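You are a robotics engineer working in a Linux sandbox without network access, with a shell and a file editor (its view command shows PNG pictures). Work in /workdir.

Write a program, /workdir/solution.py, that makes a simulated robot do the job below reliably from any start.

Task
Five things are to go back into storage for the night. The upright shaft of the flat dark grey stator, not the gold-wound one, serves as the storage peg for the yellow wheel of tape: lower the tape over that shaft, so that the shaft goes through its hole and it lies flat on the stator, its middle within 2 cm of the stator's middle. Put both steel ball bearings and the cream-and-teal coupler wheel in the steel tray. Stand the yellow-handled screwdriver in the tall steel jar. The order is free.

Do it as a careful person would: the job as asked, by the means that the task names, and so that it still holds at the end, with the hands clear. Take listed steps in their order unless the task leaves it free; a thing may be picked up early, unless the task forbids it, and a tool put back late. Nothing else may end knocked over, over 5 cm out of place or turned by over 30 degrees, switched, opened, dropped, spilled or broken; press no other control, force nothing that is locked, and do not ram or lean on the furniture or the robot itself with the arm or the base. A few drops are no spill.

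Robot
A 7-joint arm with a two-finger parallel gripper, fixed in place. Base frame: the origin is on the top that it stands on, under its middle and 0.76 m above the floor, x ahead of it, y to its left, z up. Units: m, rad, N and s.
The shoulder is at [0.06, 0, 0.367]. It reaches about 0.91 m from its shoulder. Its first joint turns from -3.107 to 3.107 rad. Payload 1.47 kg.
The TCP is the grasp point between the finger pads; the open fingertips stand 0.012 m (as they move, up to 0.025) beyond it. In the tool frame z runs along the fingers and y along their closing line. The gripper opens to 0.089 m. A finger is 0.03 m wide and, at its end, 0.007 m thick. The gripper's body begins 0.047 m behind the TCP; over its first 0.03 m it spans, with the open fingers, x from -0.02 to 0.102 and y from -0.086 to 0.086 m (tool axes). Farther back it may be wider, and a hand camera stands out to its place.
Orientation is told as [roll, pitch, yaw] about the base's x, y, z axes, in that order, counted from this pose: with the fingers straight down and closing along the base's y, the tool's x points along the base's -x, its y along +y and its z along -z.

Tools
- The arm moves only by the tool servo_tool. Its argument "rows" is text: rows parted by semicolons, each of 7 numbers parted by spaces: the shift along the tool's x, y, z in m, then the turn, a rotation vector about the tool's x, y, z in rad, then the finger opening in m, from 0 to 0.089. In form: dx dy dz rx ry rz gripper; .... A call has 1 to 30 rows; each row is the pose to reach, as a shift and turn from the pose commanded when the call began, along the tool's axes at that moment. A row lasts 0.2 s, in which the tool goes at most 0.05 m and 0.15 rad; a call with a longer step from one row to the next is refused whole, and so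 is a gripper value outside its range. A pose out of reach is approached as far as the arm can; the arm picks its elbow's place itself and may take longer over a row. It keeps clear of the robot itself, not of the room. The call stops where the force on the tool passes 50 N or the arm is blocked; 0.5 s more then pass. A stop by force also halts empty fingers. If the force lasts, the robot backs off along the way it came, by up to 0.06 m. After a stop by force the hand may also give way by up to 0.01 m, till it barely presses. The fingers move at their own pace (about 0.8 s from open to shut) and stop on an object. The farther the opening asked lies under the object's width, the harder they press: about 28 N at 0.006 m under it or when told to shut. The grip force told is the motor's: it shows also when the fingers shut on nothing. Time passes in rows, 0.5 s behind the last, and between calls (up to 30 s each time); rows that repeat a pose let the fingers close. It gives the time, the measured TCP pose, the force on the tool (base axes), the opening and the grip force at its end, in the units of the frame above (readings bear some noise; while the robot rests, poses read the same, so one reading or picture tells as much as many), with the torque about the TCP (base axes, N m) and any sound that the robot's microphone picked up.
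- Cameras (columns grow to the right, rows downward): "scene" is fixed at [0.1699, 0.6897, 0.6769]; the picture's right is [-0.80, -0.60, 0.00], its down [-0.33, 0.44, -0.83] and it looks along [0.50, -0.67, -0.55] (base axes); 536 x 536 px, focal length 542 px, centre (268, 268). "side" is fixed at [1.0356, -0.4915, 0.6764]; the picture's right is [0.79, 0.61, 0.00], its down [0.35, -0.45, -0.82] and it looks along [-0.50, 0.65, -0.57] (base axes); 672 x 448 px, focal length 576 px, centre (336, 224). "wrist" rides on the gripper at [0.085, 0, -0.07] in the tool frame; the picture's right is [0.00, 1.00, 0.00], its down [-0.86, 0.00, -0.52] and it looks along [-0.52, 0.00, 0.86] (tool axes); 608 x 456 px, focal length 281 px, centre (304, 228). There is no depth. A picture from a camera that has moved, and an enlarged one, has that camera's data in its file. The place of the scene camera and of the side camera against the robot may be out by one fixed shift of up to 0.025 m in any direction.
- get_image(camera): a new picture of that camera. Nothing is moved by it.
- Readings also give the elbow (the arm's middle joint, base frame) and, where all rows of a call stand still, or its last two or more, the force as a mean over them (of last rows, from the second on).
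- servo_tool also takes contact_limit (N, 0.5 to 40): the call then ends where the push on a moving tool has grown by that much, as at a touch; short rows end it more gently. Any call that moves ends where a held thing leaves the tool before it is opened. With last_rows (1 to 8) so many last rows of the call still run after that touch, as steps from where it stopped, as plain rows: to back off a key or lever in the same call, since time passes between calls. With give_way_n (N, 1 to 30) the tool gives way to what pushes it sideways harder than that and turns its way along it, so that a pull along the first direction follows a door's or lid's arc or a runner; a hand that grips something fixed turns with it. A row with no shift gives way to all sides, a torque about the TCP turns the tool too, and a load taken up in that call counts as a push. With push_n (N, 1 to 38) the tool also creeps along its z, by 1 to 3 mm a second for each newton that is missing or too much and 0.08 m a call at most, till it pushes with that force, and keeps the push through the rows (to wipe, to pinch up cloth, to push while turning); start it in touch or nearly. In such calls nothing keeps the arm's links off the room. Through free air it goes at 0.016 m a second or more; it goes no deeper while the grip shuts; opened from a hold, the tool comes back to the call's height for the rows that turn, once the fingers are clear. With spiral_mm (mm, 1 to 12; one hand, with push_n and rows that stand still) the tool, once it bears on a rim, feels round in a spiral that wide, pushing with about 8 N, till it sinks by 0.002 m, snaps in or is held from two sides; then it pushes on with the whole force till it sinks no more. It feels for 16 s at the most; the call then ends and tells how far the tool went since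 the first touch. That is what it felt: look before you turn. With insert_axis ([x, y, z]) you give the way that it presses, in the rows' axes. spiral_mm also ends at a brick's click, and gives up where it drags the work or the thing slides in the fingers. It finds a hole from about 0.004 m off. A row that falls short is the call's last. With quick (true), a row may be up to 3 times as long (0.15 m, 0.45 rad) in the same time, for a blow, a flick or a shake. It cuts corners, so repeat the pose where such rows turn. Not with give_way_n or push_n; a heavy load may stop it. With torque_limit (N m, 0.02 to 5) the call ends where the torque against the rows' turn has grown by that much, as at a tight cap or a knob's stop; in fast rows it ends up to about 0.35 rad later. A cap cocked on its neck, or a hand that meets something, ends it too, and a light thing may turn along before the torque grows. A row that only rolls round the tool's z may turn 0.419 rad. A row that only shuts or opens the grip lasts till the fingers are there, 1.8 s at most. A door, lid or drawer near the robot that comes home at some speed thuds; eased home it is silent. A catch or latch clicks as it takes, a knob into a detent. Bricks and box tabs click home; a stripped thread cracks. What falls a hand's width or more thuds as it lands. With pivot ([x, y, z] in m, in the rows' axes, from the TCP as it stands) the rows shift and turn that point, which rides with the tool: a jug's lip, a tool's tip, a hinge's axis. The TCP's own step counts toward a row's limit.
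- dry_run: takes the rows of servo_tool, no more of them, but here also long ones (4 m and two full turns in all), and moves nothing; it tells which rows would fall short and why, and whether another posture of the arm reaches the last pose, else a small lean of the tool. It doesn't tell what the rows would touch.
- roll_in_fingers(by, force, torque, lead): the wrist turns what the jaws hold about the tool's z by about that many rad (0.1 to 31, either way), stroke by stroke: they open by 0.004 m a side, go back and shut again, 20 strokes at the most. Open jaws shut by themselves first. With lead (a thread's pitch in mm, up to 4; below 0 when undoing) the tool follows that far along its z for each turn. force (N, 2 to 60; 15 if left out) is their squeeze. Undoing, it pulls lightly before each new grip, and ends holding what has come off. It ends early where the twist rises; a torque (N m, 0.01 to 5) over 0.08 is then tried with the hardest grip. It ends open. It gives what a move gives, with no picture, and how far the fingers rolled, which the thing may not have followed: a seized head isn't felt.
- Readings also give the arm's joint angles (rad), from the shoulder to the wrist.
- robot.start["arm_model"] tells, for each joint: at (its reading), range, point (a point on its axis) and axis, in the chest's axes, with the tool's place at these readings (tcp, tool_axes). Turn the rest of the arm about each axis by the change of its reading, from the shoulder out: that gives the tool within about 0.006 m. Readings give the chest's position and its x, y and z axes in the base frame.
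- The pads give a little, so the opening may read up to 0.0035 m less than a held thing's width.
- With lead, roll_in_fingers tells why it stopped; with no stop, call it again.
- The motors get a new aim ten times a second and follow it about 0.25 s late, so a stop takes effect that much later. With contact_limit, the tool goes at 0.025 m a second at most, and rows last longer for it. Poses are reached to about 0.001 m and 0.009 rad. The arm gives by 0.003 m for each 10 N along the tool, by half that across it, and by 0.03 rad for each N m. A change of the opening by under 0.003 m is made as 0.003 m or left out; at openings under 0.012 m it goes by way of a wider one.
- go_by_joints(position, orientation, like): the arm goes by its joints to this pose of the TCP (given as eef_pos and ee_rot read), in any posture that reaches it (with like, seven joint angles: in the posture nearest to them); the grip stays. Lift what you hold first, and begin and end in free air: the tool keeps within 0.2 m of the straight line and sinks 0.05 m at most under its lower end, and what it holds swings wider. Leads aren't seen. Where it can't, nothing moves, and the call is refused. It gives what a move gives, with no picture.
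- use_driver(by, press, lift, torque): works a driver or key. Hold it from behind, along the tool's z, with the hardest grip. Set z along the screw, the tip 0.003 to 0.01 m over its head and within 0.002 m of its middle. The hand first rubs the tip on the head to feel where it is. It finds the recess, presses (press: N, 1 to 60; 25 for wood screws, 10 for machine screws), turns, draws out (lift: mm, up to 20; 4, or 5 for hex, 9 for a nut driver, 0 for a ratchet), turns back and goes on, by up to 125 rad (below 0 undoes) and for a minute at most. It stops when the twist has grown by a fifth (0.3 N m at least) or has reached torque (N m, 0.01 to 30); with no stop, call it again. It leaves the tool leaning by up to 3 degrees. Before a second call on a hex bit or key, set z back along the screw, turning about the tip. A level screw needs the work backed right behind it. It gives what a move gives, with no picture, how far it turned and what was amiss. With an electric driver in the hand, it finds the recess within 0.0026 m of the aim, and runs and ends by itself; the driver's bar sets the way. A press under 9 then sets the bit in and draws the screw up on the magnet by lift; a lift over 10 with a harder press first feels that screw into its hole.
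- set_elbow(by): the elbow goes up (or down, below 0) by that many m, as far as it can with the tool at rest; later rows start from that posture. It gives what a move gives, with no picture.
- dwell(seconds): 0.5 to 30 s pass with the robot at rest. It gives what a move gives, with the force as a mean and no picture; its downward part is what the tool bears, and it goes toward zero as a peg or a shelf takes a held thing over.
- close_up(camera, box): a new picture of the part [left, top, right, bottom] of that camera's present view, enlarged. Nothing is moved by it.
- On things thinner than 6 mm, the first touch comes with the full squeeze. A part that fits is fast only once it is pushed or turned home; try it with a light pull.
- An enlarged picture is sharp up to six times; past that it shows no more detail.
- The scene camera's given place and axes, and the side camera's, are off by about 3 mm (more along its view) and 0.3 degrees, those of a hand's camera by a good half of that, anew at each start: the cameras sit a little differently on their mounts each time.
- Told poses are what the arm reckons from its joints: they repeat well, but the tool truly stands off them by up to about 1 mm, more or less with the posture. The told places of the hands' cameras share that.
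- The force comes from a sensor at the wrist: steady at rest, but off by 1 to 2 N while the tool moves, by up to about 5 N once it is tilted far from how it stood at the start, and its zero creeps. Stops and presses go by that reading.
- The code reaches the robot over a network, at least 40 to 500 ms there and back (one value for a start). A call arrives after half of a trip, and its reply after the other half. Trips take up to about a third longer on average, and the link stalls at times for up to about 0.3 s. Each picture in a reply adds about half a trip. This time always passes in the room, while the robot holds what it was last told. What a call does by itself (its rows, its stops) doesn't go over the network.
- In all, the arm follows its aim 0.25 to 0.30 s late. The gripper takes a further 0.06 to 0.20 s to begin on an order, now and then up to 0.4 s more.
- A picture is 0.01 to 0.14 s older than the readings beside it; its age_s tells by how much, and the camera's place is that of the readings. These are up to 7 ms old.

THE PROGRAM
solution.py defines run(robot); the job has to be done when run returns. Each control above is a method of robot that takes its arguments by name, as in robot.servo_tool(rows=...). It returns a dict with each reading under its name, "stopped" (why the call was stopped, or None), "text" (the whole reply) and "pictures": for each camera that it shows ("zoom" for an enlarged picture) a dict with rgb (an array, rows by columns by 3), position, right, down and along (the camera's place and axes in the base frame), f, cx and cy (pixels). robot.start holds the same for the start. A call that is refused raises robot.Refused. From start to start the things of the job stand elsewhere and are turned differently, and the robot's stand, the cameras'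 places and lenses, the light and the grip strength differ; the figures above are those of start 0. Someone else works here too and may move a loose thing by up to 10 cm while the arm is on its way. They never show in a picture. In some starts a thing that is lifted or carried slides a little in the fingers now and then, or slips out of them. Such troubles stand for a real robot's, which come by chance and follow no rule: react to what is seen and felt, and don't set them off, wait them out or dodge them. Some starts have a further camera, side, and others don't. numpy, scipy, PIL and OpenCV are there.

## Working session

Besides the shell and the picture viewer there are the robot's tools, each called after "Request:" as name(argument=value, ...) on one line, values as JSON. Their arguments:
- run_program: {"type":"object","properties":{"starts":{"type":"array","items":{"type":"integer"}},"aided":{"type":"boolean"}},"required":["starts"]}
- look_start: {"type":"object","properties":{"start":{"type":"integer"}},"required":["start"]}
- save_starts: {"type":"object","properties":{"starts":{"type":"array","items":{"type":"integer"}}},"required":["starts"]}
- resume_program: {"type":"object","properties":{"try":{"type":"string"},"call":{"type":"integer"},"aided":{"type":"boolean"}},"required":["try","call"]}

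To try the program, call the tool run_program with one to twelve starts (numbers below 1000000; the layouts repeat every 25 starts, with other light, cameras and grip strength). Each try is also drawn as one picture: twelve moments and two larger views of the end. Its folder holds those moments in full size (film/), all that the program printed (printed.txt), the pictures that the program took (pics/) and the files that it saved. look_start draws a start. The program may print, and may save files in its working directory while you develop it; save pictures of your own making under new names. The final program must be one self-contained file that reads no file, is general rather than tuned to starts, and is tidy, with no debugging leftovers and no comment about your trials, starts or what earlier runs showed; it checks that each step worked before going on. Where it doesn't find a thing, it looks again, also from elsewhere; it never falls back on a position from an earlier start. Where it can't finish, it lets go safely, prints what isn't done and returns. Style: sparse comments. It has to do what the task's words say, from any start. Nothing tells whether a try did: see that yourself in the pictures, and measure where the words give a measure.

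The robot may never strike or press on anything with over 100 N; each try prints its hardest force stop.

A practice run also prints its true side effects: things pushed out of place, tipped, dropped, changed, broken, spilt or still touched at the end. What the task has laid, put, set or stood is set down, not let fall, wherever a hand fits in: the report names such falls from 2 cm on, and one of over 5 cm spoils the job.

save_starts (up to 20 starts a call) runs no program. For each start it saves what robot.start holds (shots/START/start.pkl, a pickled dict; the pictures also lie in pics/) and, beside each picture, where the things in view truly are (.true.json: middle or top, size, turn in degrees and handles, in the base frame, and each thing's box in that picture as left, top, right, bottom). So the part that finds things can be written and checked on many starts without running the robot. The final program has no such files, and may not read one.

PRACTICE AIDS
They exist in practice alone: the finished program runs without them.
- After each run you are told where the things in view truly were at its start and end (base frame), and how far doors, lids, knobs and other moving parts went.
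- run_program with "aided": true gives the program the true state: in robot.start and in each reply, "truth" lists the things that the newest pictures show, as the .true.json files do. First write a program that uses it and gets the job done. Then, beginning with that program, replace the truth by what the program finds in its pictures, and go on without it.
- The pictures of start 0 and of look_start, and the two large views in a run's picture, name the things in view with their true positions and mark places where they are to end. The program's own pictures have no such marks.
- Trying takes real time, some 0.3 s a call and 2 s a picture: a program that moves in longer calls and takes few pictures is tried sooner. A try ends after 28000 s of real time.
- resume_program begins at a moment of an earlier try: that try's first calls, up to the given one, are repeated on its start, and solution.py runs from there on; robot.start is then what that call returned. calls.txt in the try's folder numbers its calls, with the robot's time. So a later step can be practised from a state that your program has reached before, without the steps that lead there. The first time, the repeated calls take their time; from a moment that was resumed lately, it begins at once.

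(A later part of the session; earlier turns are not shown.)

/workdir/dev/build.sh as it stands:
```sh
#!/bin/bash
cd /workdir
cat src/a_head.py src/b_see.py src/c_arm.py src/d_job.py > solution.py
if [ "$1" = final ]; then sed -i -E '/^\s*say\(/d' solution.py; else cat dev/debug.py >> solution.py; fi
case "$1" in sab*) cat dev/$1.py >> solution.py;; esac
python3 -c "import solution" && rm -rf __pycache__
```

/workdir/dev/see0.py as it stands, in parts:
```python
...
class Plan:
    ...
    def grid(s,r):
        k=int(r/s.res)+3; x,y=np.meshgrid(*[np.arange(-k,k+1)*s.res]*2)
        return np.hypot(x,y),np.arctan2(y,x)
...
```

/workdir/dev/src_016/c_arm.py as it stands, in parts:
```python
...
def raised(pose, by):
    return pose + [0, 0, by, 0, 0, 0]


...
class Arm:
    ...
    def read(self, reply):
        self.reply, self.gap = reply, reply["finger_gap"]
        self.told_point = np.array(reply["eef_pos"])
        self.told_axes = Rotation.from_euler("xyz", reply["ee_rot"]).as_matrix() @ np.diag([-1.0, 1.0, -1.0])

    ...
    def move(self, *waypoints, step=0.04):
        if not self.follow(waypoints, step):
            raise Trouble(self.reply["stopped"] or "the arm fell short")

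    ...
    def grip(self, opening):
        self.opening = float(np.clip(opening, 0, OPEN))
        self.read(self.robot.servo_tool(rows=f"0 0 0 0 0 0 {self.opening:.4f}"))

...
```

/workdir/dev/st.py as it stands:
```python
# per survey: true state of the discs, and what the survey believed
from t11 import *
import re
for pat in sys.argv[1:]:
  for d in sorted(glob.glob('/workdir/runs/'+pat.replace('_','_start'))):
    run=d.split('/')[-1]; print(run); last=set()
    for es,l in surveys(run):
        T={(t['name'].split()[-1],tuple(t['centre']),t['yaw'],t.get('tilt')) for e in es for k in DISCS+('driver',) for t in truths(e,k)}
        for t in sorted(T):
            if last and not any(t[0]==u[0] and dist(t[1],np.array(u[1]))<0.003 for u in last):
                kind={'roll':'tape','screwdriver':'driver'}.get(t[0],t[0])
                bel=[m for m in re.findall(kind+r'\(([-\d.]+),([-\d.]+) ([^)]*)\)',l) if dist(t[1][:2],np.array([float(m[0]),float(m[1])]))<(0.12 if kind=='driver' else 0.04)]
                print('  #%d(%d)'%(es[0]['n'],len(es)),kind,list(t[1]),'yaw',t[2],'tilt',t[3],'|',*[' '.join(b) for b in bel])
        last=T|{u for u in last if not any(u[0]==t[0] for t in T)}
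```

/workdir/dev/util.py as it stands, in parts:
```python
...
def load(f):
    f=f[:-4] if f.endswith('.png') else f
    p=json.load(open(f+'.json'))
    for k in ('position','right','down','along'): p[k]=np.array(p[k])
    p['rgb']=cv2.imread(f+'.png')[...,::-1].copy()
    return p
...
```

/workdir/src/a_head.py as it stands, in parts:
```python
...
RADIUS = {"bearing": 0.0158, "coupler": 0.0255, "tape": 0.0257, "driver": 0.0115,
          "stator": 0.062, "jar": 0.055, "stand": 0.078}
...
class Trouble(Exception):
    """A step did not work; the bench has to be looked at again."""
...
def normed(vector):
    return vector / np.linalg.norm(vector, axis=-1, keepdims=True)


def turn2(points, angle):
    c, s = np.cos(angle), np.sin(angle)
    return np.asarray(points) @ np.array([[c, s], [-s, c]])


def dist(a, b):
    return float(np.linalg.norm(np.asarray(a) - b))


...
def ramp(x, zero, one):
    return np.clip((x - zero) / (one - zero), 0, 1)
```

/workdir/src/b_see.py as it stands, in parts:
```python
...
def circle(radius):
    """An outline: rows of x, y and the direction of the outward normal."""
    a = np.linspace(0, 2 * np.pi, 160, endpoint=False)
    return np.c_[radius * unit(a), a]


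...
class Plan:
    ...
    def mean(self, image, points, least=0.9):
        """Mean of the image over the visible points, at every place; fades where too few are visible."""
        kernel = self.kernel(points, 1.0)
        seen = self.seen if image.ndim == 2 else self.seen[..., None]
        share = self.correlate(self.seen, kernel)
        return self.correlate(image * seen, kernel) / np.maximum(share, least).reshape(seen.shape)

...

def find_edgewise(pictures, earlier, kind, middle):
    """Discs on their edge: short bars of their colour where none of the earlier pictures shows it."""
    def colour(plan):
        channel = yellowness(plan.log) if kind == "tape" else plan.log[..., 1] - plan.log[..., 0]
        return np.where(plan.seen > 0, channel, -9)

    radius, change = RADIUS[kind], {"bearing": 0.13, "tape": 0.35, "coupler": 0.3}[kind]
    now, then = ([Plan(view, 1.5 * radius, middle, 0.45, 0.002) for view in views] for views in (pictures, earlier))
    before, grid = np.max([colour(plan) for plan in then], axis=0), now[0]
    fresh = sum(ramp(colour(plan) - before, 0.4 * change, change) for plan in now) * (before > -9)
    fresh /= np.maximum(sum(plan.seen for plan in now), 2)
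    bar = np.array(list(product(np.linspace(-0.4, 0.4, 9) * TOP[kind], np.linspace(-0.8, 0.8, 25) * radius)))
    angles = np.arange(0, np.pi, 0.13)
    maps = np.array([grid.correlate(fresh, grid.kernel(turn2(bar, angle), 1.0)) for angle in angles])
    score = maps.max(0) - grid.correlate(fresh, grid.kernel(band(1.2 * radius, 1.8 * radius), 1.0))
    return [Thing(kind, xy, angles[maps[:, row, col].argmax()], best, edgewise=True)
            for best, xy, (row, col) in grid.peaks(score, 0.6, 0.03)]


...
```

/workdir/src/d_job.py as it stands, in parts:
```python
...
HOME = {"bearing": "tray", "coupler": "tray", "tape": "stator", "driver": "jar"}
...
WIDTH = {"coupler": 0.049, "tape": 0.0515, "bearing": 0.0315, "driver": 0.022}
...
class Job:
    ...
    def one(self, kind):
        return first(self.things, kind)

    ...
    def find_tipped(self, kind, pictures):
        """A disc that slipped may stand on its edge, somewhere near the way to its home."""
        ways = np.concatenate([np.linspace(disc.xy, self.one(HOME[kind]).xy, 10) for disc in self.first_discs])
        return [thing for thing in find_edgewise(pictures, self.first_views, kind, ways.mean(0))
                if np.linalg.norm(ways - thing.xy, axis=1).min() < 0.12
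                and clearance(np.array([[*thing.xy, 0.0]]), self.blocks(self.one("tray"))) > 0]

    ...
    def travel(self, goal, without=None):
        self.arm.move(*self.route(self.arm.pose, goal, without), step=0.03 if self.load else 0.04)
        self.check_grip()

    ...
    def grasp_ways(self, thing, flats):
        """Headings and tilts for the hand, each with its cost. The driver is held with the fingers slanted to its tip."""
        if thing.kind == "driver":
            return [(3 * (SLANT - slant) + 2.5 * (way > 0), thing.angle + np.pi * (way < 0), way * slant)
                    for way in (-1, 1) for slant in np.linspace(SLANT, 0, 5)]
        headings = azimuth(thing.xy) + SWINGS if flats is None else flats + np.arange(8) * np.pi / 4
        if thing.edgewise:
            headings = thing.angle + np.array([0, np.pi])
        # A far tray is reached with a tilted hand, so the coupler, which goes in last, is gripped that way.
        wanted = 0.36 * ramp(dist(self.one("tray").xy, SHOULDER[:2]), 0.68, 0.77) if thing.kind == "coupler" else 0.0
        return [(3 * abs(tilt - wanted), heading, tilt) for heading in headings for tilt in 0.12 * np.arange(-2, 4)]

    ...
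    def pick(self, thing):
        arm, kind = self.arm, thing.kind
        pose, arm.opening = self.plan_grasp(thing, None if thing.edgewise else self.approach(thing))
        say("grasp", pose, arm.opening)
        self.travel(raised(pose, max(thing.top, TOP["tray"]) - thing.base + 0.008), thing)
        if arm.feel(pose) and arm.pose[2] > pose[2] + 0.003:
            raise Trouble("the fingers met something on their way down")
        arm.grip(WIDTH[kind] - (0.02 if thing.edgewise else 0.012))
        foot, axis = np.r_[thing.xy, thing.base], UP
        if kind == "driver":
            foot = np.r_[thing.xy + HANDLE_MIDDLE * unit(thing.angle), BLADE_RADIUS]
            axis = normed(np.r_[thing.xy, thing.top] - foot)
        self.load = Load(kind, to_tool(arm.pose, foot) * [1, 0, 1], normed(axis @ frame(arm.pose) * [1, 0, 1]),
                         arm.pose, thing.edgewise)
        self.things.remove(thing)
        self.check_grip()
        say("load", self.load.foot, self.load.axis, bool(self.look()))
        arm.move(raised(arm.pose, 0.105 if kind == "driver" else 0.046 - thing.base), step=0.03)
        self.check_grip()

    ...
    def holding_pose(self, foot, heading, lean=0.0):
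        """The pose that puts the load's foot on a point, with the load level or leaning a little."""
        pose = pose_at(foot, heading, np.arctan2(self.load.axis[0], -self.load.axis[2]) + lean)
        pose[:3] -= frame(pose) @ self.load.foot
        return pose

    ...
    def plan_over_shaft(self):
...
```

Request:
run_program(starts=[2,3,16,5,12,21], aided=true)

```text
start 2: the program ran to its end; ended at 395 s after 240 calls; force stops 0; side effects: tape tipped; picture: runs/018_start2/film.png
truly, at the start (base frame, m): insulating tape roll middle [0.726, 0.201, 0.009], turned -160.0 degrees; half-stripped stator middle [0.598, 0.187, 0.013], turned 93.0 degrees; ball bearing middle [0.371, 0.154, 0.005], turned -41.0 degrees; steel parts tray middle [0.839, -0.028, 0.018], turned 108.0 degrees; ball bearing middle [0.466, 0.129, 0.005], turned -78.0 degrees; mixer coupler middle [0.624, 0.043, 0.013], turned -172.0 degrees; yellow screwdriver middle [0.433, 0.036, 0.008], turned 70.0 degrees; steel mixer jar middle [0.84, 0.148, 0.062], turned 0.0 degrees; blue pipe stand middle [0.785, 0.338, 0.048], turned 0.0 degrees; 130 mm rewound stator middle [0.384, 0.58, 0.338], turned 0.0 degrees; 130 mm burnt stator middle [0.384, 0.58, 0.312], turned 46.0 degrees; 130 mm old stator middle [0.383, 0.581, 0.287], turned 10.0 degrees; 130 mm old stator middle [0.383, 0.58, 0.262], turned -133.0 degrees; split pin packet middle [0.5, 0.574, 0.278], turned 20.0 degrees; 110 mm eight-pole stator middle [0.248, 0.563, 0.289], turned 0.0 degrees; 130 mm burnt stator middle [0.382, 0.58, 0.237], turned 94.0 degrees
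truly, at the end (base frame, m): insulating tape roll middle [0.783, 0.102, 0.009], turned 161.0 degrees; half-stripped stator middle [0.598, 0.187, 0.013], turned 93.0 degrees; ball bearing middle [0.781, -0.018, 0.009], turned -67.0 degrees; steel parts tray middle [0.839, -0.028, 0.018], turned 108.0 degrees; ball bearing middle [0.792, -0.063, 0.009], turned -35.0 degrees; mixer coupler middle [0.864, -0.006, 0.026], turned 142.0 degrees; yellow screwdriver middle [0.433, 0.036, 0.008], turned 70.0 degrees; steel mixer jar middle [0.84, 0.148, 0.062], turned 0.0 degrees; blue pipe stand middle [0.785, 0.338, 0.048], turned 0.0 degrees; stator shaft middle [0.598, 0.187, 0.046], slid to 0.0 (shut 0.0, open 0.01); test probe middle [0.466, 0.168, 0.003], turned 90.0 degrees; test probe middle [0.473, 0.188, 0.003], turned 90.0 degrees
truly, parts that move: stator shaft slides from 0 (shut) to 10 (open) mm: 0 at the start, 0 to 0 on the way, 0 at the end; sound bar power key slides from 0 (shut) to 2 (open) mm: -0 at the start, -0 to -0 on the way, -0 at the end; blue motor shaft turns from 0 (shut) to 360 (open) degrees: -0 at the start, -0 to -0 on the way, -0 at the end
Not done: the tape was not seen at its place at the stator.
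TROUBLE bearing forced True
TROUBLE bearing forced True
TROUBLE bearing stopped in row 6: the held thing left the tool; the commanded pose is now the measured one True
TROUBLE coupler forced True
TROUBLE tape forced True
TROUBLE tape there is no room to grip it True
TROUBLE tape there is no room to grip it True
TROUBLE tape there is no room to grip it True
TROUBLE tape there is no room to grip it True
TROUBLE tape there is no room to grip it True
TROUBLE tape there is no room to grip it True

start 3: the program ran to its end; ended at 657 s after 383 calls; force stops 0; side effects: tape tipped; ball bearing was let fall 2 cm into its place; picture: runs/018_start3/film.png
truly, at the start (base frame, m): insulating tape roll middle [0.624, 0.155, 0.009], turned -84.0 degrees; half-stripped stator middle [0.49, 0.284, 0.013], turned 8.0 degrees; ball bearing middle [0.622, 0.234, 0.005], turned -167.0 degrees; steel parts tray middle [0.72, -0.01, 0.018], turned 90.0 degrees; ball bearing middle [0.498, 0.173, 0.005], turned 172.0 degrees; mixer coupler middle [0.561, 0.052, 0.013], turned 49.0 degrees; yellow screwdriver middle [0.333, 0.036, 0.008], turned 70.0 degrees; steel mixer jar middle [0.863, 0.151, 0.061], turned -160.0 degrees; blue pipe stand middle [0.685, 0.338, 0.048], turned 0.0 degrees
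truly, at the end (base frame, m): insulating tape roll middle [0.603, 0.167, 0.025], turned -114.0 degrees; half-stripped stator middle [0.49, 0.284, 0.013], turned 8.0 degrees; ball bearing middle [0.665, -0.031, 0.009], turned -26.0 degrees; steel parts tray middle [0.72, -0.01, 0.018], turned 90.0 degrees; ball bearing middle [0.669, 0.037, 0.009], turned -160.0 degrees; mixer coupler middle [0.587, 0.066, 0.023], turned 137.0 degrees; yellow screwdriver middle [0.333, 0.036, 0.008], turned 70.0 degrees; steel mixer jar middle [0.863, 0.151, 0.061], turned -160.0 degrees; blue pipe stand middle [0.685, 0.338, 0.048], turned 0.0 degrees; 128 mm rewound stator middle [0.685, 0.344, 0.131], turned 0.0 degrees; corrugated card pad middle [0.756, 0.246, 0.002], turned 0.0 degrees; rotor shell middle [0.685, 0.344, 0.12], turned 0.0 degrees; marker cap middle [0.598, 0.291, 0.006], turned -45.0 degrees; stator shaft middle [0.49, 0.284, 0.046], slid to 0.0 (shut 0.0, open 0.01)
truly, parts that move: stator shaft slides from 0 (shut) to 10 (open) mm: 0 at the start, 0 to 0 on the way, 0 at the end; blue motor shaft turns from 0 (shut) to 360 (open) degrees: -0 at the start, -0 to -0 on the way, -0 at the end; brown motor shaft turns from 0 (shut) to 360 (open) degrees: -0 at the start, -0 to -0 on the way, -0 at the end
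Not done: the coupler was not seen at its place at the tray.
Not done: the tape was not seen at its place at the stator.
TROUBLE bearing forced True
TROUBLE bearing stopped in row 8: the held thing left the tool; the commanded pose is now the measured one True
TROUBLE bearing forced True
TROUBLE bearing stopped in row 5: the held thing left the tool; the commanded pose is now the measured one True
TROUBLE coupler forced True
TROUBLE coupler stopped in row 2: the held thing left the tool; the commanded pose is now the measured one True
TROUBLE coupler there is no room to grip it True
TROUBLE coupler there is no room to grip it True
TROUBLE coupler there is no room to grip it True
TROUBLE tape forced True
TROUBLE tape stopped in row 2: the held thing left the tool; the commanded pose is now the measured one True
TROUBLE coupler there is no room to grip it True
TROUBLE coupler there is no room to grip it True

start 16: the program ran to its end; ended at 638 s after 350 calls; force stops 0; side effects: tape tipped; picture: runs/018_start16/film.png
truly, at the start (base frame, m): insulating tape roll middle [0.742, 0.149, 0.009], turned -60.0 degrees; half-stripped stator middle [0.49, 0.284, 0.013], turned 8.0 degrees; ball bearing middle [0.608, 0.162, 0.005], turned -62.0 degrees; steel parts tray middle [0.719, -0.021, 0.018], turned 84.0 degrees; ball bearing middle [0.273, 0.199, 0.005], turned 57.0 degrees; mixer coupler middle [0.528, -0.025, 0.013], turned 100.0 degrees; yellow screwdriver middle [0.333, 0.036, 0.008], turned 70.0 degrees; steel mixer jar middle [0.854, 0.193, 0.061], turned -2.0 degrees; blue pipe stand middle [0.685, 0.338, 0.048], turned 0.0 degrees; 130 mm rewound stator middle [0.284, 0.58, 0.338], turned 0.0 degrees; 130 mm burnt stator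 middle [0.284, 0.58, 0.312], turned 46.0 degrees; 130 mm old stator middle [0.283, 0.581, 0.287], turned 10.0 degrees; 130 mm old stator middle [0.283, 0.58, 0.262], turned -133.0 degrees; 130 mm burnt stator middle [0.282, 0.58, 0.237], turned 94.0 degrees; 110 mm eight-pole stator middle [0.148, 0.563, 0.289], turned 0.0 degrees; 110 mm old stator middle [0.148, 0.562, 0.262], turned 29.0 degrees
truly, at the end (base frame, m): insulating tape roll middle [0.593, -0.015, 0.026], turned 25.0 degrees; half-stripped stator middle [0.49, 0.284, 0.013], turned 8.0 degrees; ball bearing middle [0.723, 0.001, 0.009], turned 44.0 degrees; steel parts tray middle [0.72, -0.021, 0.018], turned 84.0 degrees; ball bearing middle [0.666, -0.029, 0.009], turned 56.0 degrees; mixer coupler middle [0.771, -0.05, 0.027], turned -128.0 degrees; yellow screwdriver middle [0.333, 0.036, 0.008], turned 70.0 degrees; steel mixer jar middle [0.854, 0.193, 0.061], turned -2.0 degrees; blue pipe stand middle [0.685, 0.338, 0.048], turned 0.0 degrees; 128 mm rewound stator middle [0.685, 0.344, 0.131], turned 0.0 degrees; corrugated card pad middle [0.756, 0.246, 0.002], turned 0.0 degrees; rotor shell middle [0.685, 0.344, 0.12], turned 0.0 degrees; marker cap middle [0.598, 0.291, 0.006], turned -45.0 degrees; stator shaft middle [0.49, 0.284, 0.046], slid to 0.0 (shut 0.0, open 0.01)
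truly, parts that move: stator shaft slides from 0 (shut) to 10 (open) mm: 0 at the start, 0 to 0 on the way, 0 at the end; blue motor shaft turns from 0 (shut) to 360 (open) degrees: -0 at the start, -0 to -0 on the way, -0 at the end; brown motor shaft turns from 0 (shut) to 360 (open) degrees: -0 at the start, -0 to -0 on the way, -0 at the end
Not done: the tape was not seen at its place at the stator.
TROUBLE bearing forced True
TROUBLE bearing forced True
TROUBLE bearing forced True
TROUBLE coupler forced True
TROUBLE tape forced True
TROUBLE tape forced True
TROUBLE tape there is no room to grip it True
TROUBLE tape there is no room to grip it True
TROUBLE tape there is no room to grip it True
TROUBLE tape there is no room to grip it True
TROUBLE tape it did not come to rest where it should True

start 5: the program ran to its end; ended at 794 s after 444 calls; force stops 0; side effects: tape tipped; picture: runs/018_start5/film.png
truly, at the start (base frame, m): insulating tape roll middle [0.521, 0.116, 0.009], turned -66.0 degrees; half-stripped stator middle [0.49, 0.284, 0.013], turned 8.0 degrees; ball bearing middle [0.642, 0.231, 0.005], turned 87.0 degrees; steel parts tray middle [0.72, -0.01, 0.018], turned 90.0 degrees; ball bearing middle [0.455, 0.145, 0.005], turned -8.0 degrees; mixer coupler middle [0.488, -0.081, 0.013], turned -47.0 degrees; yellow screwdriver middle [0.333, 0.036, 0.008], turned 70.0 degrees; steel mixer jar middle [0.845, 0.175, 0.061], turned -82.0 degrees; blue pipe stand middle [0.685, 0.338, 0.048], turned 0.0 degrees
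truly, at the end (base frame, m): insulating tape roll middle [0.513, 0.138, 0.009], turned -117.0 degrees; half-stripped stator middle [0.49, 0.284, 0.013], turned 8.0 degrees; ball bearing middle [0.671, 0.005, 0.009], turned -174.0 degrees; steel parts tray middle [0.722, -0.01, 0.018], turned 90.0 degrees; ball bearing middle [0.722, -0.033, 0.009], turned -8.0 degrees; mixer coupler middle [0.781, 0.011, 0.027], turned -88.0 degrees; yellow screwdriver middle [0.333, 0.036, 0.008], turned 70.0 degrees; steel mixer jar middle [0.845, 0.175, 0.061], turned -82.0 degrees; blue pipe stand middle [0.685, 0.338, 0.048], turned 0.0 degrees; 128 mm rewound stator middle [0.685, 0.344, 0.131], turned 0.0 degrees; rotor shell middle [0.685, 0.344, 0.12], turned 0.0 degrees; corrugated card pad middle [0.756, 0.246, 0.002], turned 0.0 degrees; marker cap middle [0.598, 0.291, 0.006], turned -45.0 degrees; stator shaft middle [0.49, 0.284, 0.046], slid to 0.0 (shut 0.0, open 0.01)
truly, parts that move: stator shaft slides from 0 (shut) to 10 (open) mm: 0 at the start, 0 to 0 on the way, 0 at the end; blue motor shaft turns from 0 (shut) to 360 (open) degrees: -0 at the start, -0 to -0 on the way, -0 at the end; brown motor shaft turns from 0 (shut) to 360 (open) degrees: -0 at the start, -0 to -0 on the way, -0 at the end
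Not done: the tape was not seen at its place at the stator.
TROUBLE bearing forced True
TROUBLE bearing forced True
TROUBLE bearing forced True
TROUBLE bearing it is not in the fingers True
TROUBLE coupler forced True
TROUBLE tape forced True
TROUBLE tape it did not come to rest where it should True
TROUBLE tape it did not come to rest where it should True
TROUBLE tape the fingers met something on their way down True
TROUBLE tape forced True

start 12: the program ran to its end; ended at 594 s after 287 calls; force stops 0; side effects: tape tipped; picture: runs/018_start12/film.png
truly, at the start (base frame, m): insulating tape roll middle [0.261, -0.423, 0.009], turned -134.0 degrees; half-stripped stator middle [0.477, -0.145, 0.013], turned -37.0 degrees; ball bearing middle [0.487, -0.324, 0.005], turned 47.0 degrees; steel parts tray middle [0.412, -0.514, 0.018], turned -120.0 degrees; ball bearing middle [0.272, -0.044, 0.005], turned -148.0 degrees; mixer coupler middle [0.192, -0.378, 0.013], turned -49.0 degrees; yellow screwdriver middle [0.191, -0.21, 0.008], turned 25.0 degrees; steel mixer jar middle [0.683, -0.491, 0.061], turned -55.0 degrees; blue pipe stand middle [0.653, -0.245, 0.048], turned -45.0 degrees; split pin packet middle [0.618, 0.123, 0.278], turned -25.0 degrees; 130 mm rewound stator middle [0.54, 0.21, 0.338], turned -45.0 degrees; 130 mm burnt stator middle [0.54, 0.21, 0.312], turned 1.0 degrees; 130 mm old stator middle [0.54, 0.21, 0.287], turned -35.0 degrees; 124 mm rewound stator middle [0.63, 0.114, 0.263], turned -45.0 degrees; 130 mm old stator middle [0.54, 0.21, 0.262], turned -178.0 degrees; 124 mm burnt stator middle [0.629, 0.115, 0.237], turned -61.0 degrees
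truly, at the end (base frame, m): insulating tape roll middle [0.384, -0.386, 0.026], turned 174.0 degrees; half-stripped stator middle [0.477, -0.145, 0.013], turned -37.0 degrees; ball bearing middle [0.436, -0.501, 0.009], turned 47.0 degrees; steel parts tray middle [0.413, -0.514, 0.018], turned -120.0 degrees; ball bearing middle [0.379, -0.469, 0.009], turned -95.0 degrees; mixer coupler middle [0.451, -0.573, 0.027], turned -164.0 degrees; yellow screwdriver middle [0.191, -0.21, 0.008], turned 25.0 degrees; steel mixer jar middle [0.683, -0.491, 0.061], turned -55.0 degrees; blue pipe stand middle [0.653, -0.245, 0.048], turned -45.0 degrees; split pin packet middle [0.618, 0.123, 0.278], turned -25.0 degrees; 124 mm rewound stator middle [0.63, 0.114, 0.263], turned -45.0 degrees; test bulb middle [0.547, 0.039, 0.1], turned -33.0 degrees; blue motor shaft middle [0.611, -0.094, 0.077], turned to -0.0 degrees (shut 0.0, open 360.0); 124 mm burnt stator middle [0.629, 0.115, 0.237], turned -61.0 degrees; 128 mm rewound stator middle [0.657, -0.241, 0.131], turned -45.0 degrees; stator shaft middle [0.477, -0.145, 0.046], slid to 0.0 (shut 0.0, open 0.01)
truly, parts that move: stator shaft slides from 0 (shut) to 10 (open) mm: 0 at the start, 0 to 0 on the way, 0 at the end; blue motor shaft turns from 0 (shut) to 360 (open) degrees: -0 at the start, -0 to -0 on the way, -0 at the end; sound bar power key slides from 0 (shut) to 2 (open) mm: -0 at the start, -0 to -0 on the way, -0 at the end; brown motor shaft turns from 0 (shut) to 360 (open) degrees: -0 at the start, -0 to -0 on the way, -0 at the end
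Not done: the tape was not seen at its place at the stator.
TROUBLE bearing forced True
TROUBLE bearing forced True
TROUBLE bearing forced True
TROUBLE coupler forced True
TROUBLE tape forced True
TROUBLE tape forced True
TROUBLE tape it is not where it was True
TROUBLE tape it is not where it was True
TROUBLE tape it is not where it was True
TROUBLE tape it is not where it was True
TROUBLE tape it is not where it was True
TROUBLE tape it is not where it was True

start 21: the program ran to its end; ended at 567 s after 305 calls; force stops 0; side effects: none; picture: runs/018_start21/film.png
truly, at the start (base frame, m): insulating tape roll middle [0.612, 0.11, 0.009], turned 153.0 degrees; half-stripped stator middle [0.59, 0.284, 0.013], turned 8.0 degrees; ball bearing middle [0.6, -0.007, 0.005], turned 168.0 degrees; steel parts tray middle [0.82, -0.01, 0.018], turned 90.0 degrees; ball bearing middle [0.772, 0.173, 0.005], turned 79.0 degrees; mixer coupler middle [0.65, -0.089, 0.013], turned 171.0 degrees; yellow screwdriver middle [0.433, 0.036, 0.008], turned 70.0 degrees; steel mixer jar middle [0.915, 0.142, 0.061], turned 91.0 degrees; blue pipe stand middle [0.822, 0.355, 0.048], turned 89.0 degrees
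truly, at the end (base frame, m): insulating tape roll middle [0.59, 0.283, 0.034], turned -112.0 degrees; half-stripped stator middle [0.59, 0.284, 0.013], turned 8.0 degrees; ball bearing middle [0.779, 0.016, 0.009], turned 173.0 degrees; steel parts tray middle [0.82, -0.01, 0.018], turned 90.0 degrees; ball bearing middle [0.752, -0.034, 0.009], turned 120.0 degrees; mixer coupler middle [0.835, -0.023, 0.017], turned 21.0 degrees; yellow screwdriver middle [0.433, 0.036, 0.008], turned 70.0 degrees; steel mixer jar middle [0.915, 0.142, 0.061], turned 91.0 degrees; blue pipe stand middle [0.822, 0.355, 0.048], turned 89.0 degrees; stator shaft middle [0.59, 0.284, 0.046], slid to 0.0 (shut 0.0, open 0.01); test probe middle [0.466, 0.168, 0.003], turned 90.0 degrees; test probe middle [0.473, 0.188, 0.003], turned 90.0 degrees; marker cap middle [0.698, 0.291, 0.006], turned -45.0 degrees; corrugated card pad middle [0.856, 0.246, 0.002], turned 0.0 degrees; 128 mm rewound stator middle [0.816, 0.355, 0.131], turned 89.0 degrees; rotor shell middle [0.816, 0.355, 0.12], turned 89.0 degrees
truly, parts that move: stator shaft slides from 0 (shut) to 10 (open) mm: 0 at the start, 0 to 0 on the way, 0 at the end; sound bar power key slides from 0 (shut) to 2 (open) mm: -0 at the start, -0 to -0 on the way, -0 at the end; blue motor shaft turns from 0 (shut) to 360 (open) degrees: -0 at the start, -0 to -0 on the way, -0 at the end
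TROUBLE bearing it is not in the fingers True
TROUBLE bearing forced True
TROUBLE bearing forced True
TROUBLE bearing forced True
TROUBLE coupler forced True
TROUBLE tape forced True
TROUBLE tape forced True
```

```bash
cd /workdir/dev; python3 st.py '018_*' | grep -E "start|EDGE|\|$|b0.035|tilt [1-9][0-9] "
```

```text
018_start12
  #113(10) coupler [0.301, -0.426, 0.023] yaw -107.0 tilt 82 | 0.3047 -0.4293 a2.86 s0.92 b0.000 EDGE
  #143(3) coupler [0.451, -0.573, 0.027] yaw -164.0 tilt 82 | 0.4478 -0.5671 a0.00 s0.51 b0.004
018_start16
  #113(10) coupler [0.6, 0.071, 0.023] yaw -113.0 tilt 77 | 0.6039 0.0645 a2.60 s0.88 b0.000 EDGE
  #143(3) coupler [0.77, -0.05, 0.027] yaw -128.0 tilt 82 | 0.7554 -0.0438 a0.00 s0.52 b0.004
  #163(10) tape [0.606, 0.107, 0.025] yaw 76.0 tilt 90 | 0.6058 0.1047 a2.86 s0.97 b0.000 EDGE
  #210(10) tape [0.594, -0.012, 0.026] yaw 26.0 tilt 121 | 0.6006 -0.0129 a0.13 s0.86 b0.000 EDGE
  #332(10) tape [0.593, -0.015, 0.026] yaw 25.0 tilt 123 | 0.6011 -0.0151 a0.13 s0.85 b0.000 EDGE
018_start2
  #41(3) bearing [0.721, -0.016, 0.04] yaw -97.0 tilt 180 | 0.7195 -0.0168 a0.00 s0.96 b0.035
  #108(10) coupler [0.687, -0.044, 0.022] yaw 126.0 tilt 81 | 0.6894 -0.0402 a0.26 s0.86 b0.000 EDGE
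  #138(5) coupler [0.864, -0.006, 0.026] yaw 142.0 tilt 78 | 0.8514 -0.0121 a0.00 s0.69 b0.004
018_start21
  #73(3) bearing [0.745, 0.069, 0.04] yaw -161.0 tilt 180 | 0.7466 0.0685 a0.00 s0.97 b0.035
  #127(10) coupler [0.623, 0.031, 0.013] yaw 21.0 tilt 180 | 0.6278 0.0320 a0.26 s0.83 b0.000 EDGE
  #157(10) coupler [0.835, -0.023, 0.017] yaw 21.0 tilt 180 | 0.8324 -0.0194 a1.43 s0.91 b0.000 EDGE
  #189(12) tape [0.681, 0.06, 0.025] yaw -109.0 tilt 90 | 0.6834 0.0610 a2.86 s0.98 b0.000 EDGE
018_start3
  #116(10) coupler [0.573, 0.06, 0.023] yaw 88.0 tilt 75 | 0.5807 0.0603 a2.99 s0.77 b0.000 EDGE
  #144(10) coupler [0.587, 0.066, 0.023] yaw 137.0 tilt 75 | 0.5935 0.0711 a0.65 s0.78 b0.000 EDGE
  #244(12) tape [0.594, -0.033, 0.026] yaw -90.0 tilt 58 | 0.6032 -0.0283 a0.13 s0.85 b0.000 EDGE
  #276(12) tape [0.594, -0.029, 0.026] yaw -90.0 tilt 58 | 0.6034 -0.0243 a0.13 s0.86 b0.000 EDGE
  #309(12) tape [0.603, 0.167, 0.025] yaw -114.0 tilt 90 |
018_start5
  #130(10) coupler [0.566, 0.02, 0.023] yaw -79.0 tilt 82 | 0.5722 0.0214 a0.13 s0.90 b0.000 EDGE
  #160(10) coupler [0.779, 0.012, 0.027] yaw -87.0 tilt 82 | 0.7883 0.0138 a3.12 s0.68 b0.000 EDGE
  #192(12) tape [0.594, 0.001, 0.026] yaw -69.0 tilt 57 | 0.6036 0.0033 a0.13 s0.82 b0.000 EDGE
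  #325(12) tape [0.47, -0.063, 0.025] yaw -134.0 tilt 90 | 0.4735 -0.0611 a2.34 s0.91 b0.000 EDGE
  #392(12) tape [0.686, 0.164, 0.025] yaw -137.0 tilt 90 | 0.6857 0.1623 a2.34 s0.97 b0.000 EDGE
```

```bash
cd /workdir; python3 - <<'E'
def sub(f,a,b):
    s=open(f).read(); assert s.count(a)==1,(f,a,s.count(a)); open(f,'w').write(s.replace(a,b))
S,J='src/b_see.py','src/d_job.py'
sub(S,"def find_edgewise(pictures, earlier, kind, middle):","def find_edgewise(pictures, earlier, vacated, kind, middle):")
sub(S,'''    fresh = sum(ramp(''','''    bench = float(np.median(before[before > -9]))
    for thing in vacated:
        col, row = ((thing.xy - grid.origin) / grid.cell).astype(int).tolist()
        cv2.circle(before, (col, row), int(1.6 * RADIUS[thing.kind] / grid.cell), bench, -1)
    fresh = sum(ramp(''')
sub(J,"find_edgewise(pictures, self.first_views, kind, ways.mean(0))","find_edgewise(pictures, self.first_views, self.first_discs, kind, ways.mean(0))")
sub(J,"headings = thing.angle + np.array([0, np.pi])","headings = thing.angle + np.arange(0, 2 * np.pi, np.pi / 2 if thing.kind == \"coupler\" else np.pi)")
sub(J,"arm.grip(WIDTH[kind] - (0.02 if thing.edgewise else 0.012))","arm.grip(0.014 if thing.edgewise else WIDTH[kind] - 0.012)")
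E
cat > dev/sab3.py <<'E'


# ---- development only: the tape is let fall near the stator
_shaft = Job.put_on_shaft
def _tumble(s):
    d = s.__dict__
    if "luck" not in d:
        d["luck"] = np.random.default_rng(int(abs(sum(np.asarray(s.robot.start["pictures"]["scene"]["position"]))) * 1e6)); d["drops"] = 0
    stator = s.one("stator")
    if s.drops >= 4 or s.load.edgewise: return _shaft(s)
    s.drops += 1; s.setbacks["tape"] = -1
    way = normed(s.first_discs[[t.kind for t in s.first_discs].index("tape")].xy - stator.xy)
    xy = stator.xy + turn2(way, s.luck.uniform(-0.3, 0.3)) * (s.luck.uniform(0.014, 0.034) if s.luck.random() < 0.45 else s.luck.uniform(0.058, 0.085))
    pose = s.holding_pose(np.r_[xy, 0.077], s.plan_over_shaft()[3])
    s.travel(pose); s.arm.grip(WIDTH["tape"] + 0.012); s.load = None
    s.arm.move(raised(pose, 0.06))
    raise Trouble("forced %.3f" % dist(xy, stator.xy))
Job.put_on_shaft = _tumble
Job.ranked = lambda s, options, kind: [o[1:] for o in sorted(options, key=lambda o: o[0] + 0.4 * max(s.setbacks[kind], 0) * s.dice.random())]
HOME.pop("driver")
E
dev/build.sh sab3
```

```text
(no output)
```

Request:
run_program(starts=[0,4,6,9,10,13], aided=true)

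```text
start 0: the program ran to its end; ended at 241 s after 132 calls; force stops 0; side effects: tape tipped; picture: runs/019_start0/film.png
truly, at the start (base frame, m): insulating tape roll middle [0.717, 0.129, 0.009], turned -71.0 degrees; half-stripped stator middle [0.54, 0.284, 0.013], turned 8.0 degrees; ball bearing middle [0.569, 0.166, 0.005], turned -114.0 degrees; steel parts tray middle [0.77, -0.01, 0.018], turned 90.0 degrees; ball bearing middle [0.405, 0.128, 0.005], turned -16.0 degrees; mixer coupler middle [0.61, 0.09, 0.013], turned -118.0 degrees; yellow screwdriver middle [0.383, 0.036, 0.008], turned 70.0 degrees; steel mixer jar middle [0.903, 0.18, 0.061], turned 6.0 degrees; blue pipe stand middle [0.735, 0.338, 0.048], turned 0.0 degrees
truly, at the end (base frame, m): insulating tape roll middle [0.6, 0.238, 0.024], turned 166.0 degrees; half-stripped stator middle [0.54, 0.284, 0.013], turned 8.0 degrees; ball bearing middle [0.759, -0.033, 0.009], turned -101.0 degrees; steel parts tray middle [0.77, -0.01, 0.018], turned 90.0 degrees; ball bearing middle [0.72, 0.017, 0.009], turned -18.0 degrees; mixer coupler middle [0.805, 0.012, 0.017], turned -111.0 degrees; yellow screwdriver middle [0.383, 0.036, 0.008], turned 70.0 degrees; steel mixer jar middle [0.903, 0.18, 0.061], turned 6.0 degrees; blue pipe stand middle [0.735, 0.338, 0.048], turned 0.0 degrees; 128 mm rewound stator middle [0.735, 0.344, 0.131], turned 0.0 degrees; rotor shell middle [0.735, 0.344, 0.12], turned 0.0 degrees; corrugated card pad middle [0.806, 0.246, 0.002], turned 0.0 degrees; stator shaft middle [0.54, 0.284, 0.046], slid to 0.0 (shut 0.0, open 0.01); marker cap middle [0.648, 0.291, 0.006], turned -45.0 degrees; test probe middle [0.416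, 0.168, 0.003], turned 90.0 degrees; test probe middle [0.423, 0.188, 0.003], turned 90.0 degrees
truly, parts that move: stator shaft slides from 0 (shut) to 10 (open) mm: 0 at the start, 0 to 0 on the way, 0 at the end; blue motor shaft turns from 0 (shut) to 360 (open) degrees: -0 at the start, -0 to -0 on the way, -0 at the end; brown motor shaft turns from 0 (shut) to 360 (open) degrees: -0 at the start, -0 to -0 on the way, -0 at the end; sound bar power key slides from 0 (shut) to 2 (open) mm: -0 at the start, -0 to -0 on the way, -0 at the end
Not done: the tape was not seen at its place at the stator.
TROUBLE bearing stopped in row 1: the held thing left the tool; the commanded pose is now the measured one True
TROUBLE tape forced 0.080 True
TROUBLE tape forced 0.063 True

start 4: the program ran to its end; ended at 221 s after 112 calls; force stops 0; side effects: tape tipped; picture: runs/019_start4/film.png
truly, at the start (base frame, m): insulating tape roll middle [0.643, 0.187, 0.009], turned -1.0 degrees; half-stripped stator middle [0.49, 0.284, 0.013], turned 8.0 degrees; ball bearing middle [0.606, 0.062, 0.005], turned 65.0 degrees; steel parts tray middle [0.781, -0.011, 0.018], turned 89.0 degrees; ball bearing middle [0.402, 0.129, 0.005], turned 40.0 degrees; mixer coupler middle [0.585, -0.064, 0.013], turned -6.0 degrees; yellow screwdriver middle [0.333, 0.036, 0.008], turned 70.0 degrees; steel mixer jar middle [0.868, 0.17, 0.061], turned -127.0 degrees; blue pipe stand middle [0.726, 0.356, 0.048], turned -82.0 degrees; stator shaft middle [0.49, 0.284, 0.046], slid to 0.0 (shut 0.0, open 0.01); test probe middle [0.366, 0.168, 0.003], turned 90.0 degrees; test probe middle [0.373, 0.188, 0.003], turned 90.0 degrees; test lead middle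 [0.319, 0.298, 0.03]; test lead middle [0.31, 0.288, 0.028]; marker cap middle [0.598, 0.291, 0.006], turned -45.0 degrees; blue motor shaft middle [0.549, 0.415, 0.077], turned to -0.0 degrees (shut 0.0, open 360.0)
truly, at the end (base frame, m): insulating tape roll middle [0.484, 0.312, 0.051], turned -40.0 degrees; half-stripped stator middle [0.49, 0.284, 0.013], turned 8.0 degrees; ball bearing middle [0.731, 0.018, 0.009], turned 60.0 degrees; steel parts tray middle [0.781, -0.011, 0.018], turned 89.0 degrees; ball bearing middle [0.757, -0.032, 0.009], turned -22.0 degrees; mixer coupler middle [0.819, 0.01, 0.017], turned 23.0 degrees; yellow screwdriver middle [0.333, 0.036, 0.008], turned 70.0 degrees; steel mixer jar middle [0.868, 0.17, 0.061], turned -127.0 degrees; blue pipe stand middle [0.726, 0.356, 0.048], turned -82.0 degrees; corrugated card pad middle [0.756, 0.246, 0.002], turned 0.0 degrees; 128 mm rewound stator middle [0.732, 0.357, 0.131], turned -82.0 degrees; rotor shell middle [0.732, 0.357, 0.12], turned -82.0 degrees; marker cap middle [0.598, 0.291, 0.006], turned -45.0 degrees; stator shaft middle [0.49, 0.284, 0.046], slid to 0.0 (shut 0.0, open 0.01)
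truly, parts that move: stator shaft slides from 0 (shut) to 10 (open) mm: 0 at the start, 0 to 0 on the way, 0 at the end; blue motor shaft turns from 0 (shut) to 360 (open) degrees: -0 at the start, -0 to -0 on the way, -0 at the end; brown motor shaft turns from 0 (shut) to 360 (open) degrees: -0 at the start, -0 to -0 on the way, -0 at the end
Not done: the tape was not seen at its place at the stator.
TROUBLE bearing stopped in row 1: the held thing left the tool; the commanded pose is now the measured one True
TROUBLE tape forced 0.029 True

start 6: the program ran to its end; ended at 192 s after 85 calls; force stops 0; side effects: tape tipped; picture: runs/019_start6/film.png
truly, at the start (base frame, m): insulating tape roll middle [0.619, 0.151, 0.009], turned -9.0 degrees; half-stripped stator middle [0.54, 0.284, 0.013], turned 8.0 degrees; ball bearing middle [0.493, -0.071, 0.005], turned 132.0 degrees; steel parts tray middle [0.77, -0.01, 0.018], turned 90.0 degrees; ball bearing middle [0.591, -0.009, 0.005], turned -102.0 degrees; mixer coupler middle [0.563, 0.057, 0.013], turned 4.0 degrees; yellow screwdriver middle [0.383, 0.036, 0.008], turned 70.0 degrees; steel mixer jar middle [0.89, 0.18, 0.061], turned 12.0 degrees; blue pipe stand middle [0.735, 0.338, 0.048], turned 0.0 degrees
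truly, at the end (base frame, m): insulating tape roll middle [0.547, 0.259, 0.051], turned 6.0 degrees; half-stripped stator middle [0.54, 0.284, 0.013], turned 8.0 degrees; ball bearing middle [0.718, -0.035, 0.009], turned 133.0 degrees; steel parts tray middle [0.77, -0.01, 0.018], turned 90.0 degrees; ball bearing middle [0.757, 0.014, 0.009], turned -101.0 degrees; mixer coupler middle [0.816, -0.028, 0.017], turned -24.0 degrees; yellow screwdriver middle [0.383, 0.036, 0.008], turned 70.0 degrees; steel mixer jar middle [0.89, 0.18, 0.061], turned 12.0 degrees; blue pipe stand middle [0.735, 0.338, 0.048], turned 0.0 degrees; 128 mm rewound stator middle [0.735, 0.344, 0.131], turned 0.0 degrees; rotor shell middle [0.735, 0.344, 0.12], turned 0.0 degrees; corrugated card pad middle [0.806, 0.246, 0.002], turned 0.0 degrees; stator shaft middle [0.54, 0.284, 0.046], slid to 0.0 (shut 0.0, open 0.01); marker cap middle [0.648, 0.291, 0.006], turned -45.0 degrees; test probe middle [0.416, 0.168, 0.003], turned 90.0 degrees; test probe middle [0.423, 0.188, 0.003], turned 90.0 degrees
truly, parts that move: stator shaft slides from 0 (shut) to 10 (open) mm: 0 at the start, 0 to 0 on the way, 0 at the end; blue motor shaft turns from 0 (shut) to 360 (open) degrees: -0 at the start, -0 to -0 on the way, -0 at the end; sound bar power key slides from 0 (shut) to 2 (open) mm: -0 at the start, -0 to -0 on the way, -0 at the end
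Not done: the tape was not seen at its place at the stator.
TROUBLE tape forced 0.029 True

start 9: the program ran to its end; ended at 233 s after 113 calls; force stops 0; side effects: tape tipped; picture: runs/019_start9/film.png
truly, at the start (base frame, m): insulating tape roll middle [0.737, 0.161, 0.009], turned -102.0 degrees; half-stripped stator middle [0.59, 0.284, 0.013], turned 8.0 degrees; ball bearing middle [0.63, 0.013, 0.005], turned -24.0 degrees; steel parts tray middle [0.82, -0.01, 0.018], turned 90.0 degrees; ball bearing middle [0.33, 0.182, 0.005], turned -102.0 degrees; mixer coupler middle [0.636, -0.064, 0.013], turned 61.0 degrees; yellow screwdriver middle [0.433, 0.036, 0.008], turned 70.0 degrees; steel mixer jar middle [0.84, 0.148, 0.062], turned 0.0 degrees; blue pipe stand middle [0.785, 0.338, 0.048], turned 0.0 degrees; test probe middle [0.466, 0.168, 0.003], turned 90.0 degrees; test probe middle [0.473, 0.188, 0.003], turned 90.0 degrees; test lead middle [0.41, 0.288, 0.028]; stator shaft middle [0.59, 0.284, 0.046], slid to 0.0 (shut 0.0, open 0.01); test lead middle [0.419, 0.298, 0.03]
truly, at the end (base frame, m): insulating tape roll middle [0.621, 0.29, 0.05], turned -80.0 degrees; half-stripped stator middle [0.59, 0.284, 0.013], turned 8.0 degrees; ball bearing middle [0.752, 0.02, 0.009], turned -24.0 degrees; steel parts tray middle [0.82, -0.01, 0.018], turned 90.0 degrees; ball bearing middle [0.762, -0.04, 0.009], turned -65.0 degrees; mixer coupler middle [0.817, 0.007, 0.017], turned 68.0 degrees; yellow screwdriver middle [0.433, 0.036, 0.008], turned 70.0 degrees; steel mixer jar middle [0.84, 0.148, 0.062], turned 0.0 degrees; blue pipe stand middle [0.785, 0.338, 0.048], turned 0.0 degrees; stator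 shaft middle [0.59, 0.284, 0.046], slid to 0.0 (shut 0.0, open 0.01); 128 mm rewound stator middle [0.785, 0.344, 0.131], turned 0.0 degrees; rotor shell middle [0.785, 0.344, 0.12], turned 0.0 degrees; test probe middle [0.473, 0.188, 0.003], turned 90.0 degrees; test probe middle [0.466, 0.168, 0.003], turned 90.0 degrees; marker cap middle [0.698, 0.291, 0.006], turned -45.0 degrees; blue motor shaft middle [0.649, 0.415, 0.077], turned to -0.0 degrees (shut 0.0, open 360.0)
truly, parts that move: stator shaft slides from 0 (shut) to 10 (open) mm: 0 at the start, 0 to 0 on the way, 0 at the end; sound bar power key slides from 0 (shut) to 2 (open) mm: -0 at the start, -0 to -0 on the way, -0 at the end; blue motor shaft turns from 0 (shut) to 360 (open) degrees: -0 at the start, -0 to -0 on the way, -0 at the end
Not done: the tape was not seen at its place at the stator.
TROUBLE bearing it is not in the fingers True
TROUBLE tape forced 0.031 True

start 10: the program ran to its end; ended at 228 s after 109 calls; force stops 0; side effects: tape tipped; picture: runs/019_start10/film.png
truly, at the start (base frame, m): insulating tape roll middle [0.628, 0.173, 0.009], turned 106.0 degrees; half-stripped stator middle [0.49, 0.284, 0.013], turned 8.0 degrees; ball bearing middle [0.408, -0.062, 0.005], turned 38.0 degrees; steel parts tray middle [0.839, 0.004, 0.018], turned -91.0 degrees; ball bearing middle [0.363, 0.127, 0.005], turned -125.0 degrees; mixer coupler middle [0.518, -0.014, 0.013], turned -158.0 degrees; yellow screwdriver middle [0.333, 0.036, 0.008], turned 70.0 degrees; steel mixer jar middle [0.869, 0.174, 0.061], turned 53.0 degrees; blue pipe stand middle [0.685, 0.338, 0.048], turned 0.0 degrees; test probe middle [0.366, 0.168, 0.003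], turned 90.0 degrees
truly, at the end (base frame, m): insulating tape roll middle [0.506, 0.263, 0.051], turned 11.0 degrees; half-stripped stator middle [0.49, 0.284, 0.013], turned 8.0 degrees; ball bearing middle [0.822, 0.03, 0.009], turned 22.0 degrees; steel parts tray middle [0.839, 0.004, 0.018], turned -91.0 degrees; ball bearing middle [0.783, -0.006, 0.009], turned -126.0 degrees; mixer coupler middle [0.881, -0.003, 0.017], turned -157.0 degrees; yellow screwdriver middle [0.333, 0.036, 0.008], turned 70.0 degrees; steel mixer jar middle [0.869, 0.174, 0.061], turned 53.0 degrees; blue pipe stand middle [0.685, 0.338, 0.048], turned 0.0 degrees; 128 mm rewound stator middle [0.685, 0.344, 0.131], turned 0.0 degrees; rotor shell middle [0.685, 0.344, 0.12], turned 0.0 degrees; corrugated card pad middle [0.756, 0.246, 0.002], turned 0.0 degrees; marker cap middle [0.598, 0.291, 0.006], turned -45.0 degrees; stator shaft middle [0.49, 0.284, 0.046], slid to 0.0 (shut 0.0, open 0.01); test probe middle [0.366, 0.168, 0.003], turned 90.0 degrees; test probe middle [0.373, 0.188, 0.003], turned 90.0 degrees
truly, parts that move: stator shaft slides from 0 (shut) to 10 (open) mm: 0 at the start, 0 to 0 on the way, 0 at the end; blue motor shaft turns from 0 (shut) to 360 (open) degrees: -0 at the start, -0 to -0 on the way, -0 at the end; brown motor shaft turns from 0 (shut) to 360 (open) degrees: -0 at the start, -0 to -0 on the way, -0 at the end
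Not done: the tape was not seen at its place at the stator.
TROUBLE tape forced 0.079 True
TROUBLE tape forced 0.027 True

start 13: the program ran to its end; ended at 335 s after 197 calls; force stops 0; side effects: none; picture: runs/019_start13/film.png
truly, at the start (base frame, m): insulating tape roll middle [0.714, 0.192, 0.009], turned 164.0 degrees; half-stripped stator middle [0.59, 0.284, 0.013], turned 8.0 degrees; ball bearing middle [0.608, 0.169, 0.005], turned 79.0 degrees; steel parts tray middle [0.836, -0.025, 0.018], turned 72.0 degrees; ball bearing middle [0.664, 0.107, 0.005], turned -113.0 degrees; mixer coupler middle [0.606, -0.08, 0.013], turned -149.0 degrees; yellow screwdriver middle [0.433, 0.036, 0.008], turned 70.0 degrees; steel mixer jar middle [0.848, 0.154, 0.062], turned -95.0 degrees; blue pipe stand middle [0.894, 0.359, 0.049], turned 2.0 degrees; 130 mm rewound stator middle [0.384, 0.58, 0.338], turned 0.0 degrees; 130 mm burnt stator middle [0.384, 0.58, 0.312], turned 46.0 degrees; split pin packet middle [0.5, 0.574, 0.278], turned 20.0 degrees; 130 mm old stator middle [0.383, 0.581, 0.287], turned 10.0 degrees; 124 mm rewound stator middle [0.515, 0.576, 0.263], turned 0.0 degrees; 130 mm old stator middle [0.383, 0.58, 0.262], turned -133.0 degrees; 124 mm burnt stator middle [0.514, 0.576, 0.237], turned -17.0 degrees
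truly, at the end (base frame, m): insulating tape roll middle [0.589, 0.284, 0.034], turned -87.0 degrees; half-stripped stator middle [0.59, 0.284, 0.013], turned 8.0 degrees; ball bearing middle [0.847, -0.028, 0.009], turned 14.0 degrees; steel parts tray middle [0.836, -0.025, 0.018], turned 72.0 degrees; ball bearing middle [0.786, -0.007, 0.009], turned -131.0 degrees; mixer coupler middle [0.894, -0.022, 0.017], turned -159.0 degrees; yellow screwdriver middle [0.433, 0.036, 0.008], turned 70.0 degrees; steel mixer jar middle [0.848, 0.154, 0.062], turned -95.0 degrees; blue pipe stand middle [0.894, 0.359, 0.049], turned 2.0 degrees; blue motor shaft middle [0.649, 0.415, 0.077], turned to -0.0 degrees (shut 0.0, open 360.0); stator shaft middle [0.59, 0.284, 0.046], slid to -0.0 (shut 0.0, open 0.01); 124 mm rewound stator middle [0.515, 0.576, 0.263], turned 0.0 degrees; split pin packet middle [0.5, 0.574, 0.278], turned 20.0 degrees; test bulb middle [0.51, 0.464, 0.1], turned 12.0 degrees; 124 mm burnt stator middle [0.514, 0.576, 0.237], turned -17.0 degrees; 124 mm old stator middle [0.513, 0.573, 0.212], turned -167.0 degrees
truly, parts that move: sound bar power key slides from 0 (shut) to 2 (open) mm: -0 at the start, -0 to -0 on the way, -0 at the end; stator shaft slides from 0 (shut) to 10 (open) mm: 0 at the start, 0 to 0 on the way, -0 at the end; blue motor shaft turns from 0 (shut) to 360 (open) degrees: -0 at the start, -0 to -0 on the way, -0 at the end
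TROUBLE bearing stopped in row 1: the held thing left the tool; the commanded pose is now the measured one True
TROUBLE bearing it is not in the fingers True
TROUBLE tape forced 0.059 True
TROUBLE tape forced 0.032 True
TROUBLE tape it is not where it was True
TROUBLE tape forced 0.063 True
TROUBLE tape forced 0.033 True
```

```bash
cd /workdir/dev; python3 st.py '019_*' | grep -E "start|tape"
```

```text
019_start0
  #94(3) tape [0.648, 0.168, 0.009] yaw 149.0 tilt 180 | 0.6520 0.1664 a0.00 s0.99 b0.000
  #114(10) tape [0.6, 0.238, 0.024] yaw 166.0 tilt 138 |
019_start10
  #77(3) tape [0.631, 0.194, 0.009] yaw -13.0 tilt 180 | 0.6305 0.1950 a0.00 s0.99 b0.000
  #95(8) tape [0.506, 0.263, 0.051] yaw 11.0 tilt 123 |
019_start13
  #106(3) tape [0.713, 0.229, 0.009] yaw -17.0 tilt 180 | 0.7150 0.2289 a0.00 s0.97 b0.000
  #124(3) tape [0.67, 0.25, 0.021] yaw -66.0 tilt 150 | 0.6748 0.2517 a0.00 s0.86 b0.000
  #150(3) tape [0.731, 0.158, 0.009] yaw -94.0 tilt 0 | 0.7323 0.1583 a0.00 s0.99 b0.000
  #170(3) tape [0.619, 0.259, 0.034] yaw -97.0 tilt 0 | 0.6204 0.2589 a0.00 s0.99 b0.025
  #189(5) tape [0.589, 0.284, 0.034] yaw -87.0 tilt 0 | 0.5908 0.2846 a0.00 s0.99 b0.025
019_start4
  #94(10) tape [0.484, 0.312, 0.051] yaw -40.0 tilt 52 |
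019_start6
  #71(8) tape [0.547, 0.259, 0.051] yaw 6.0 tilt 60 |
019_start9
  #93(10) tape [0.621, 0.29, 0.05] yaw -80.0 tilt 90 |
```

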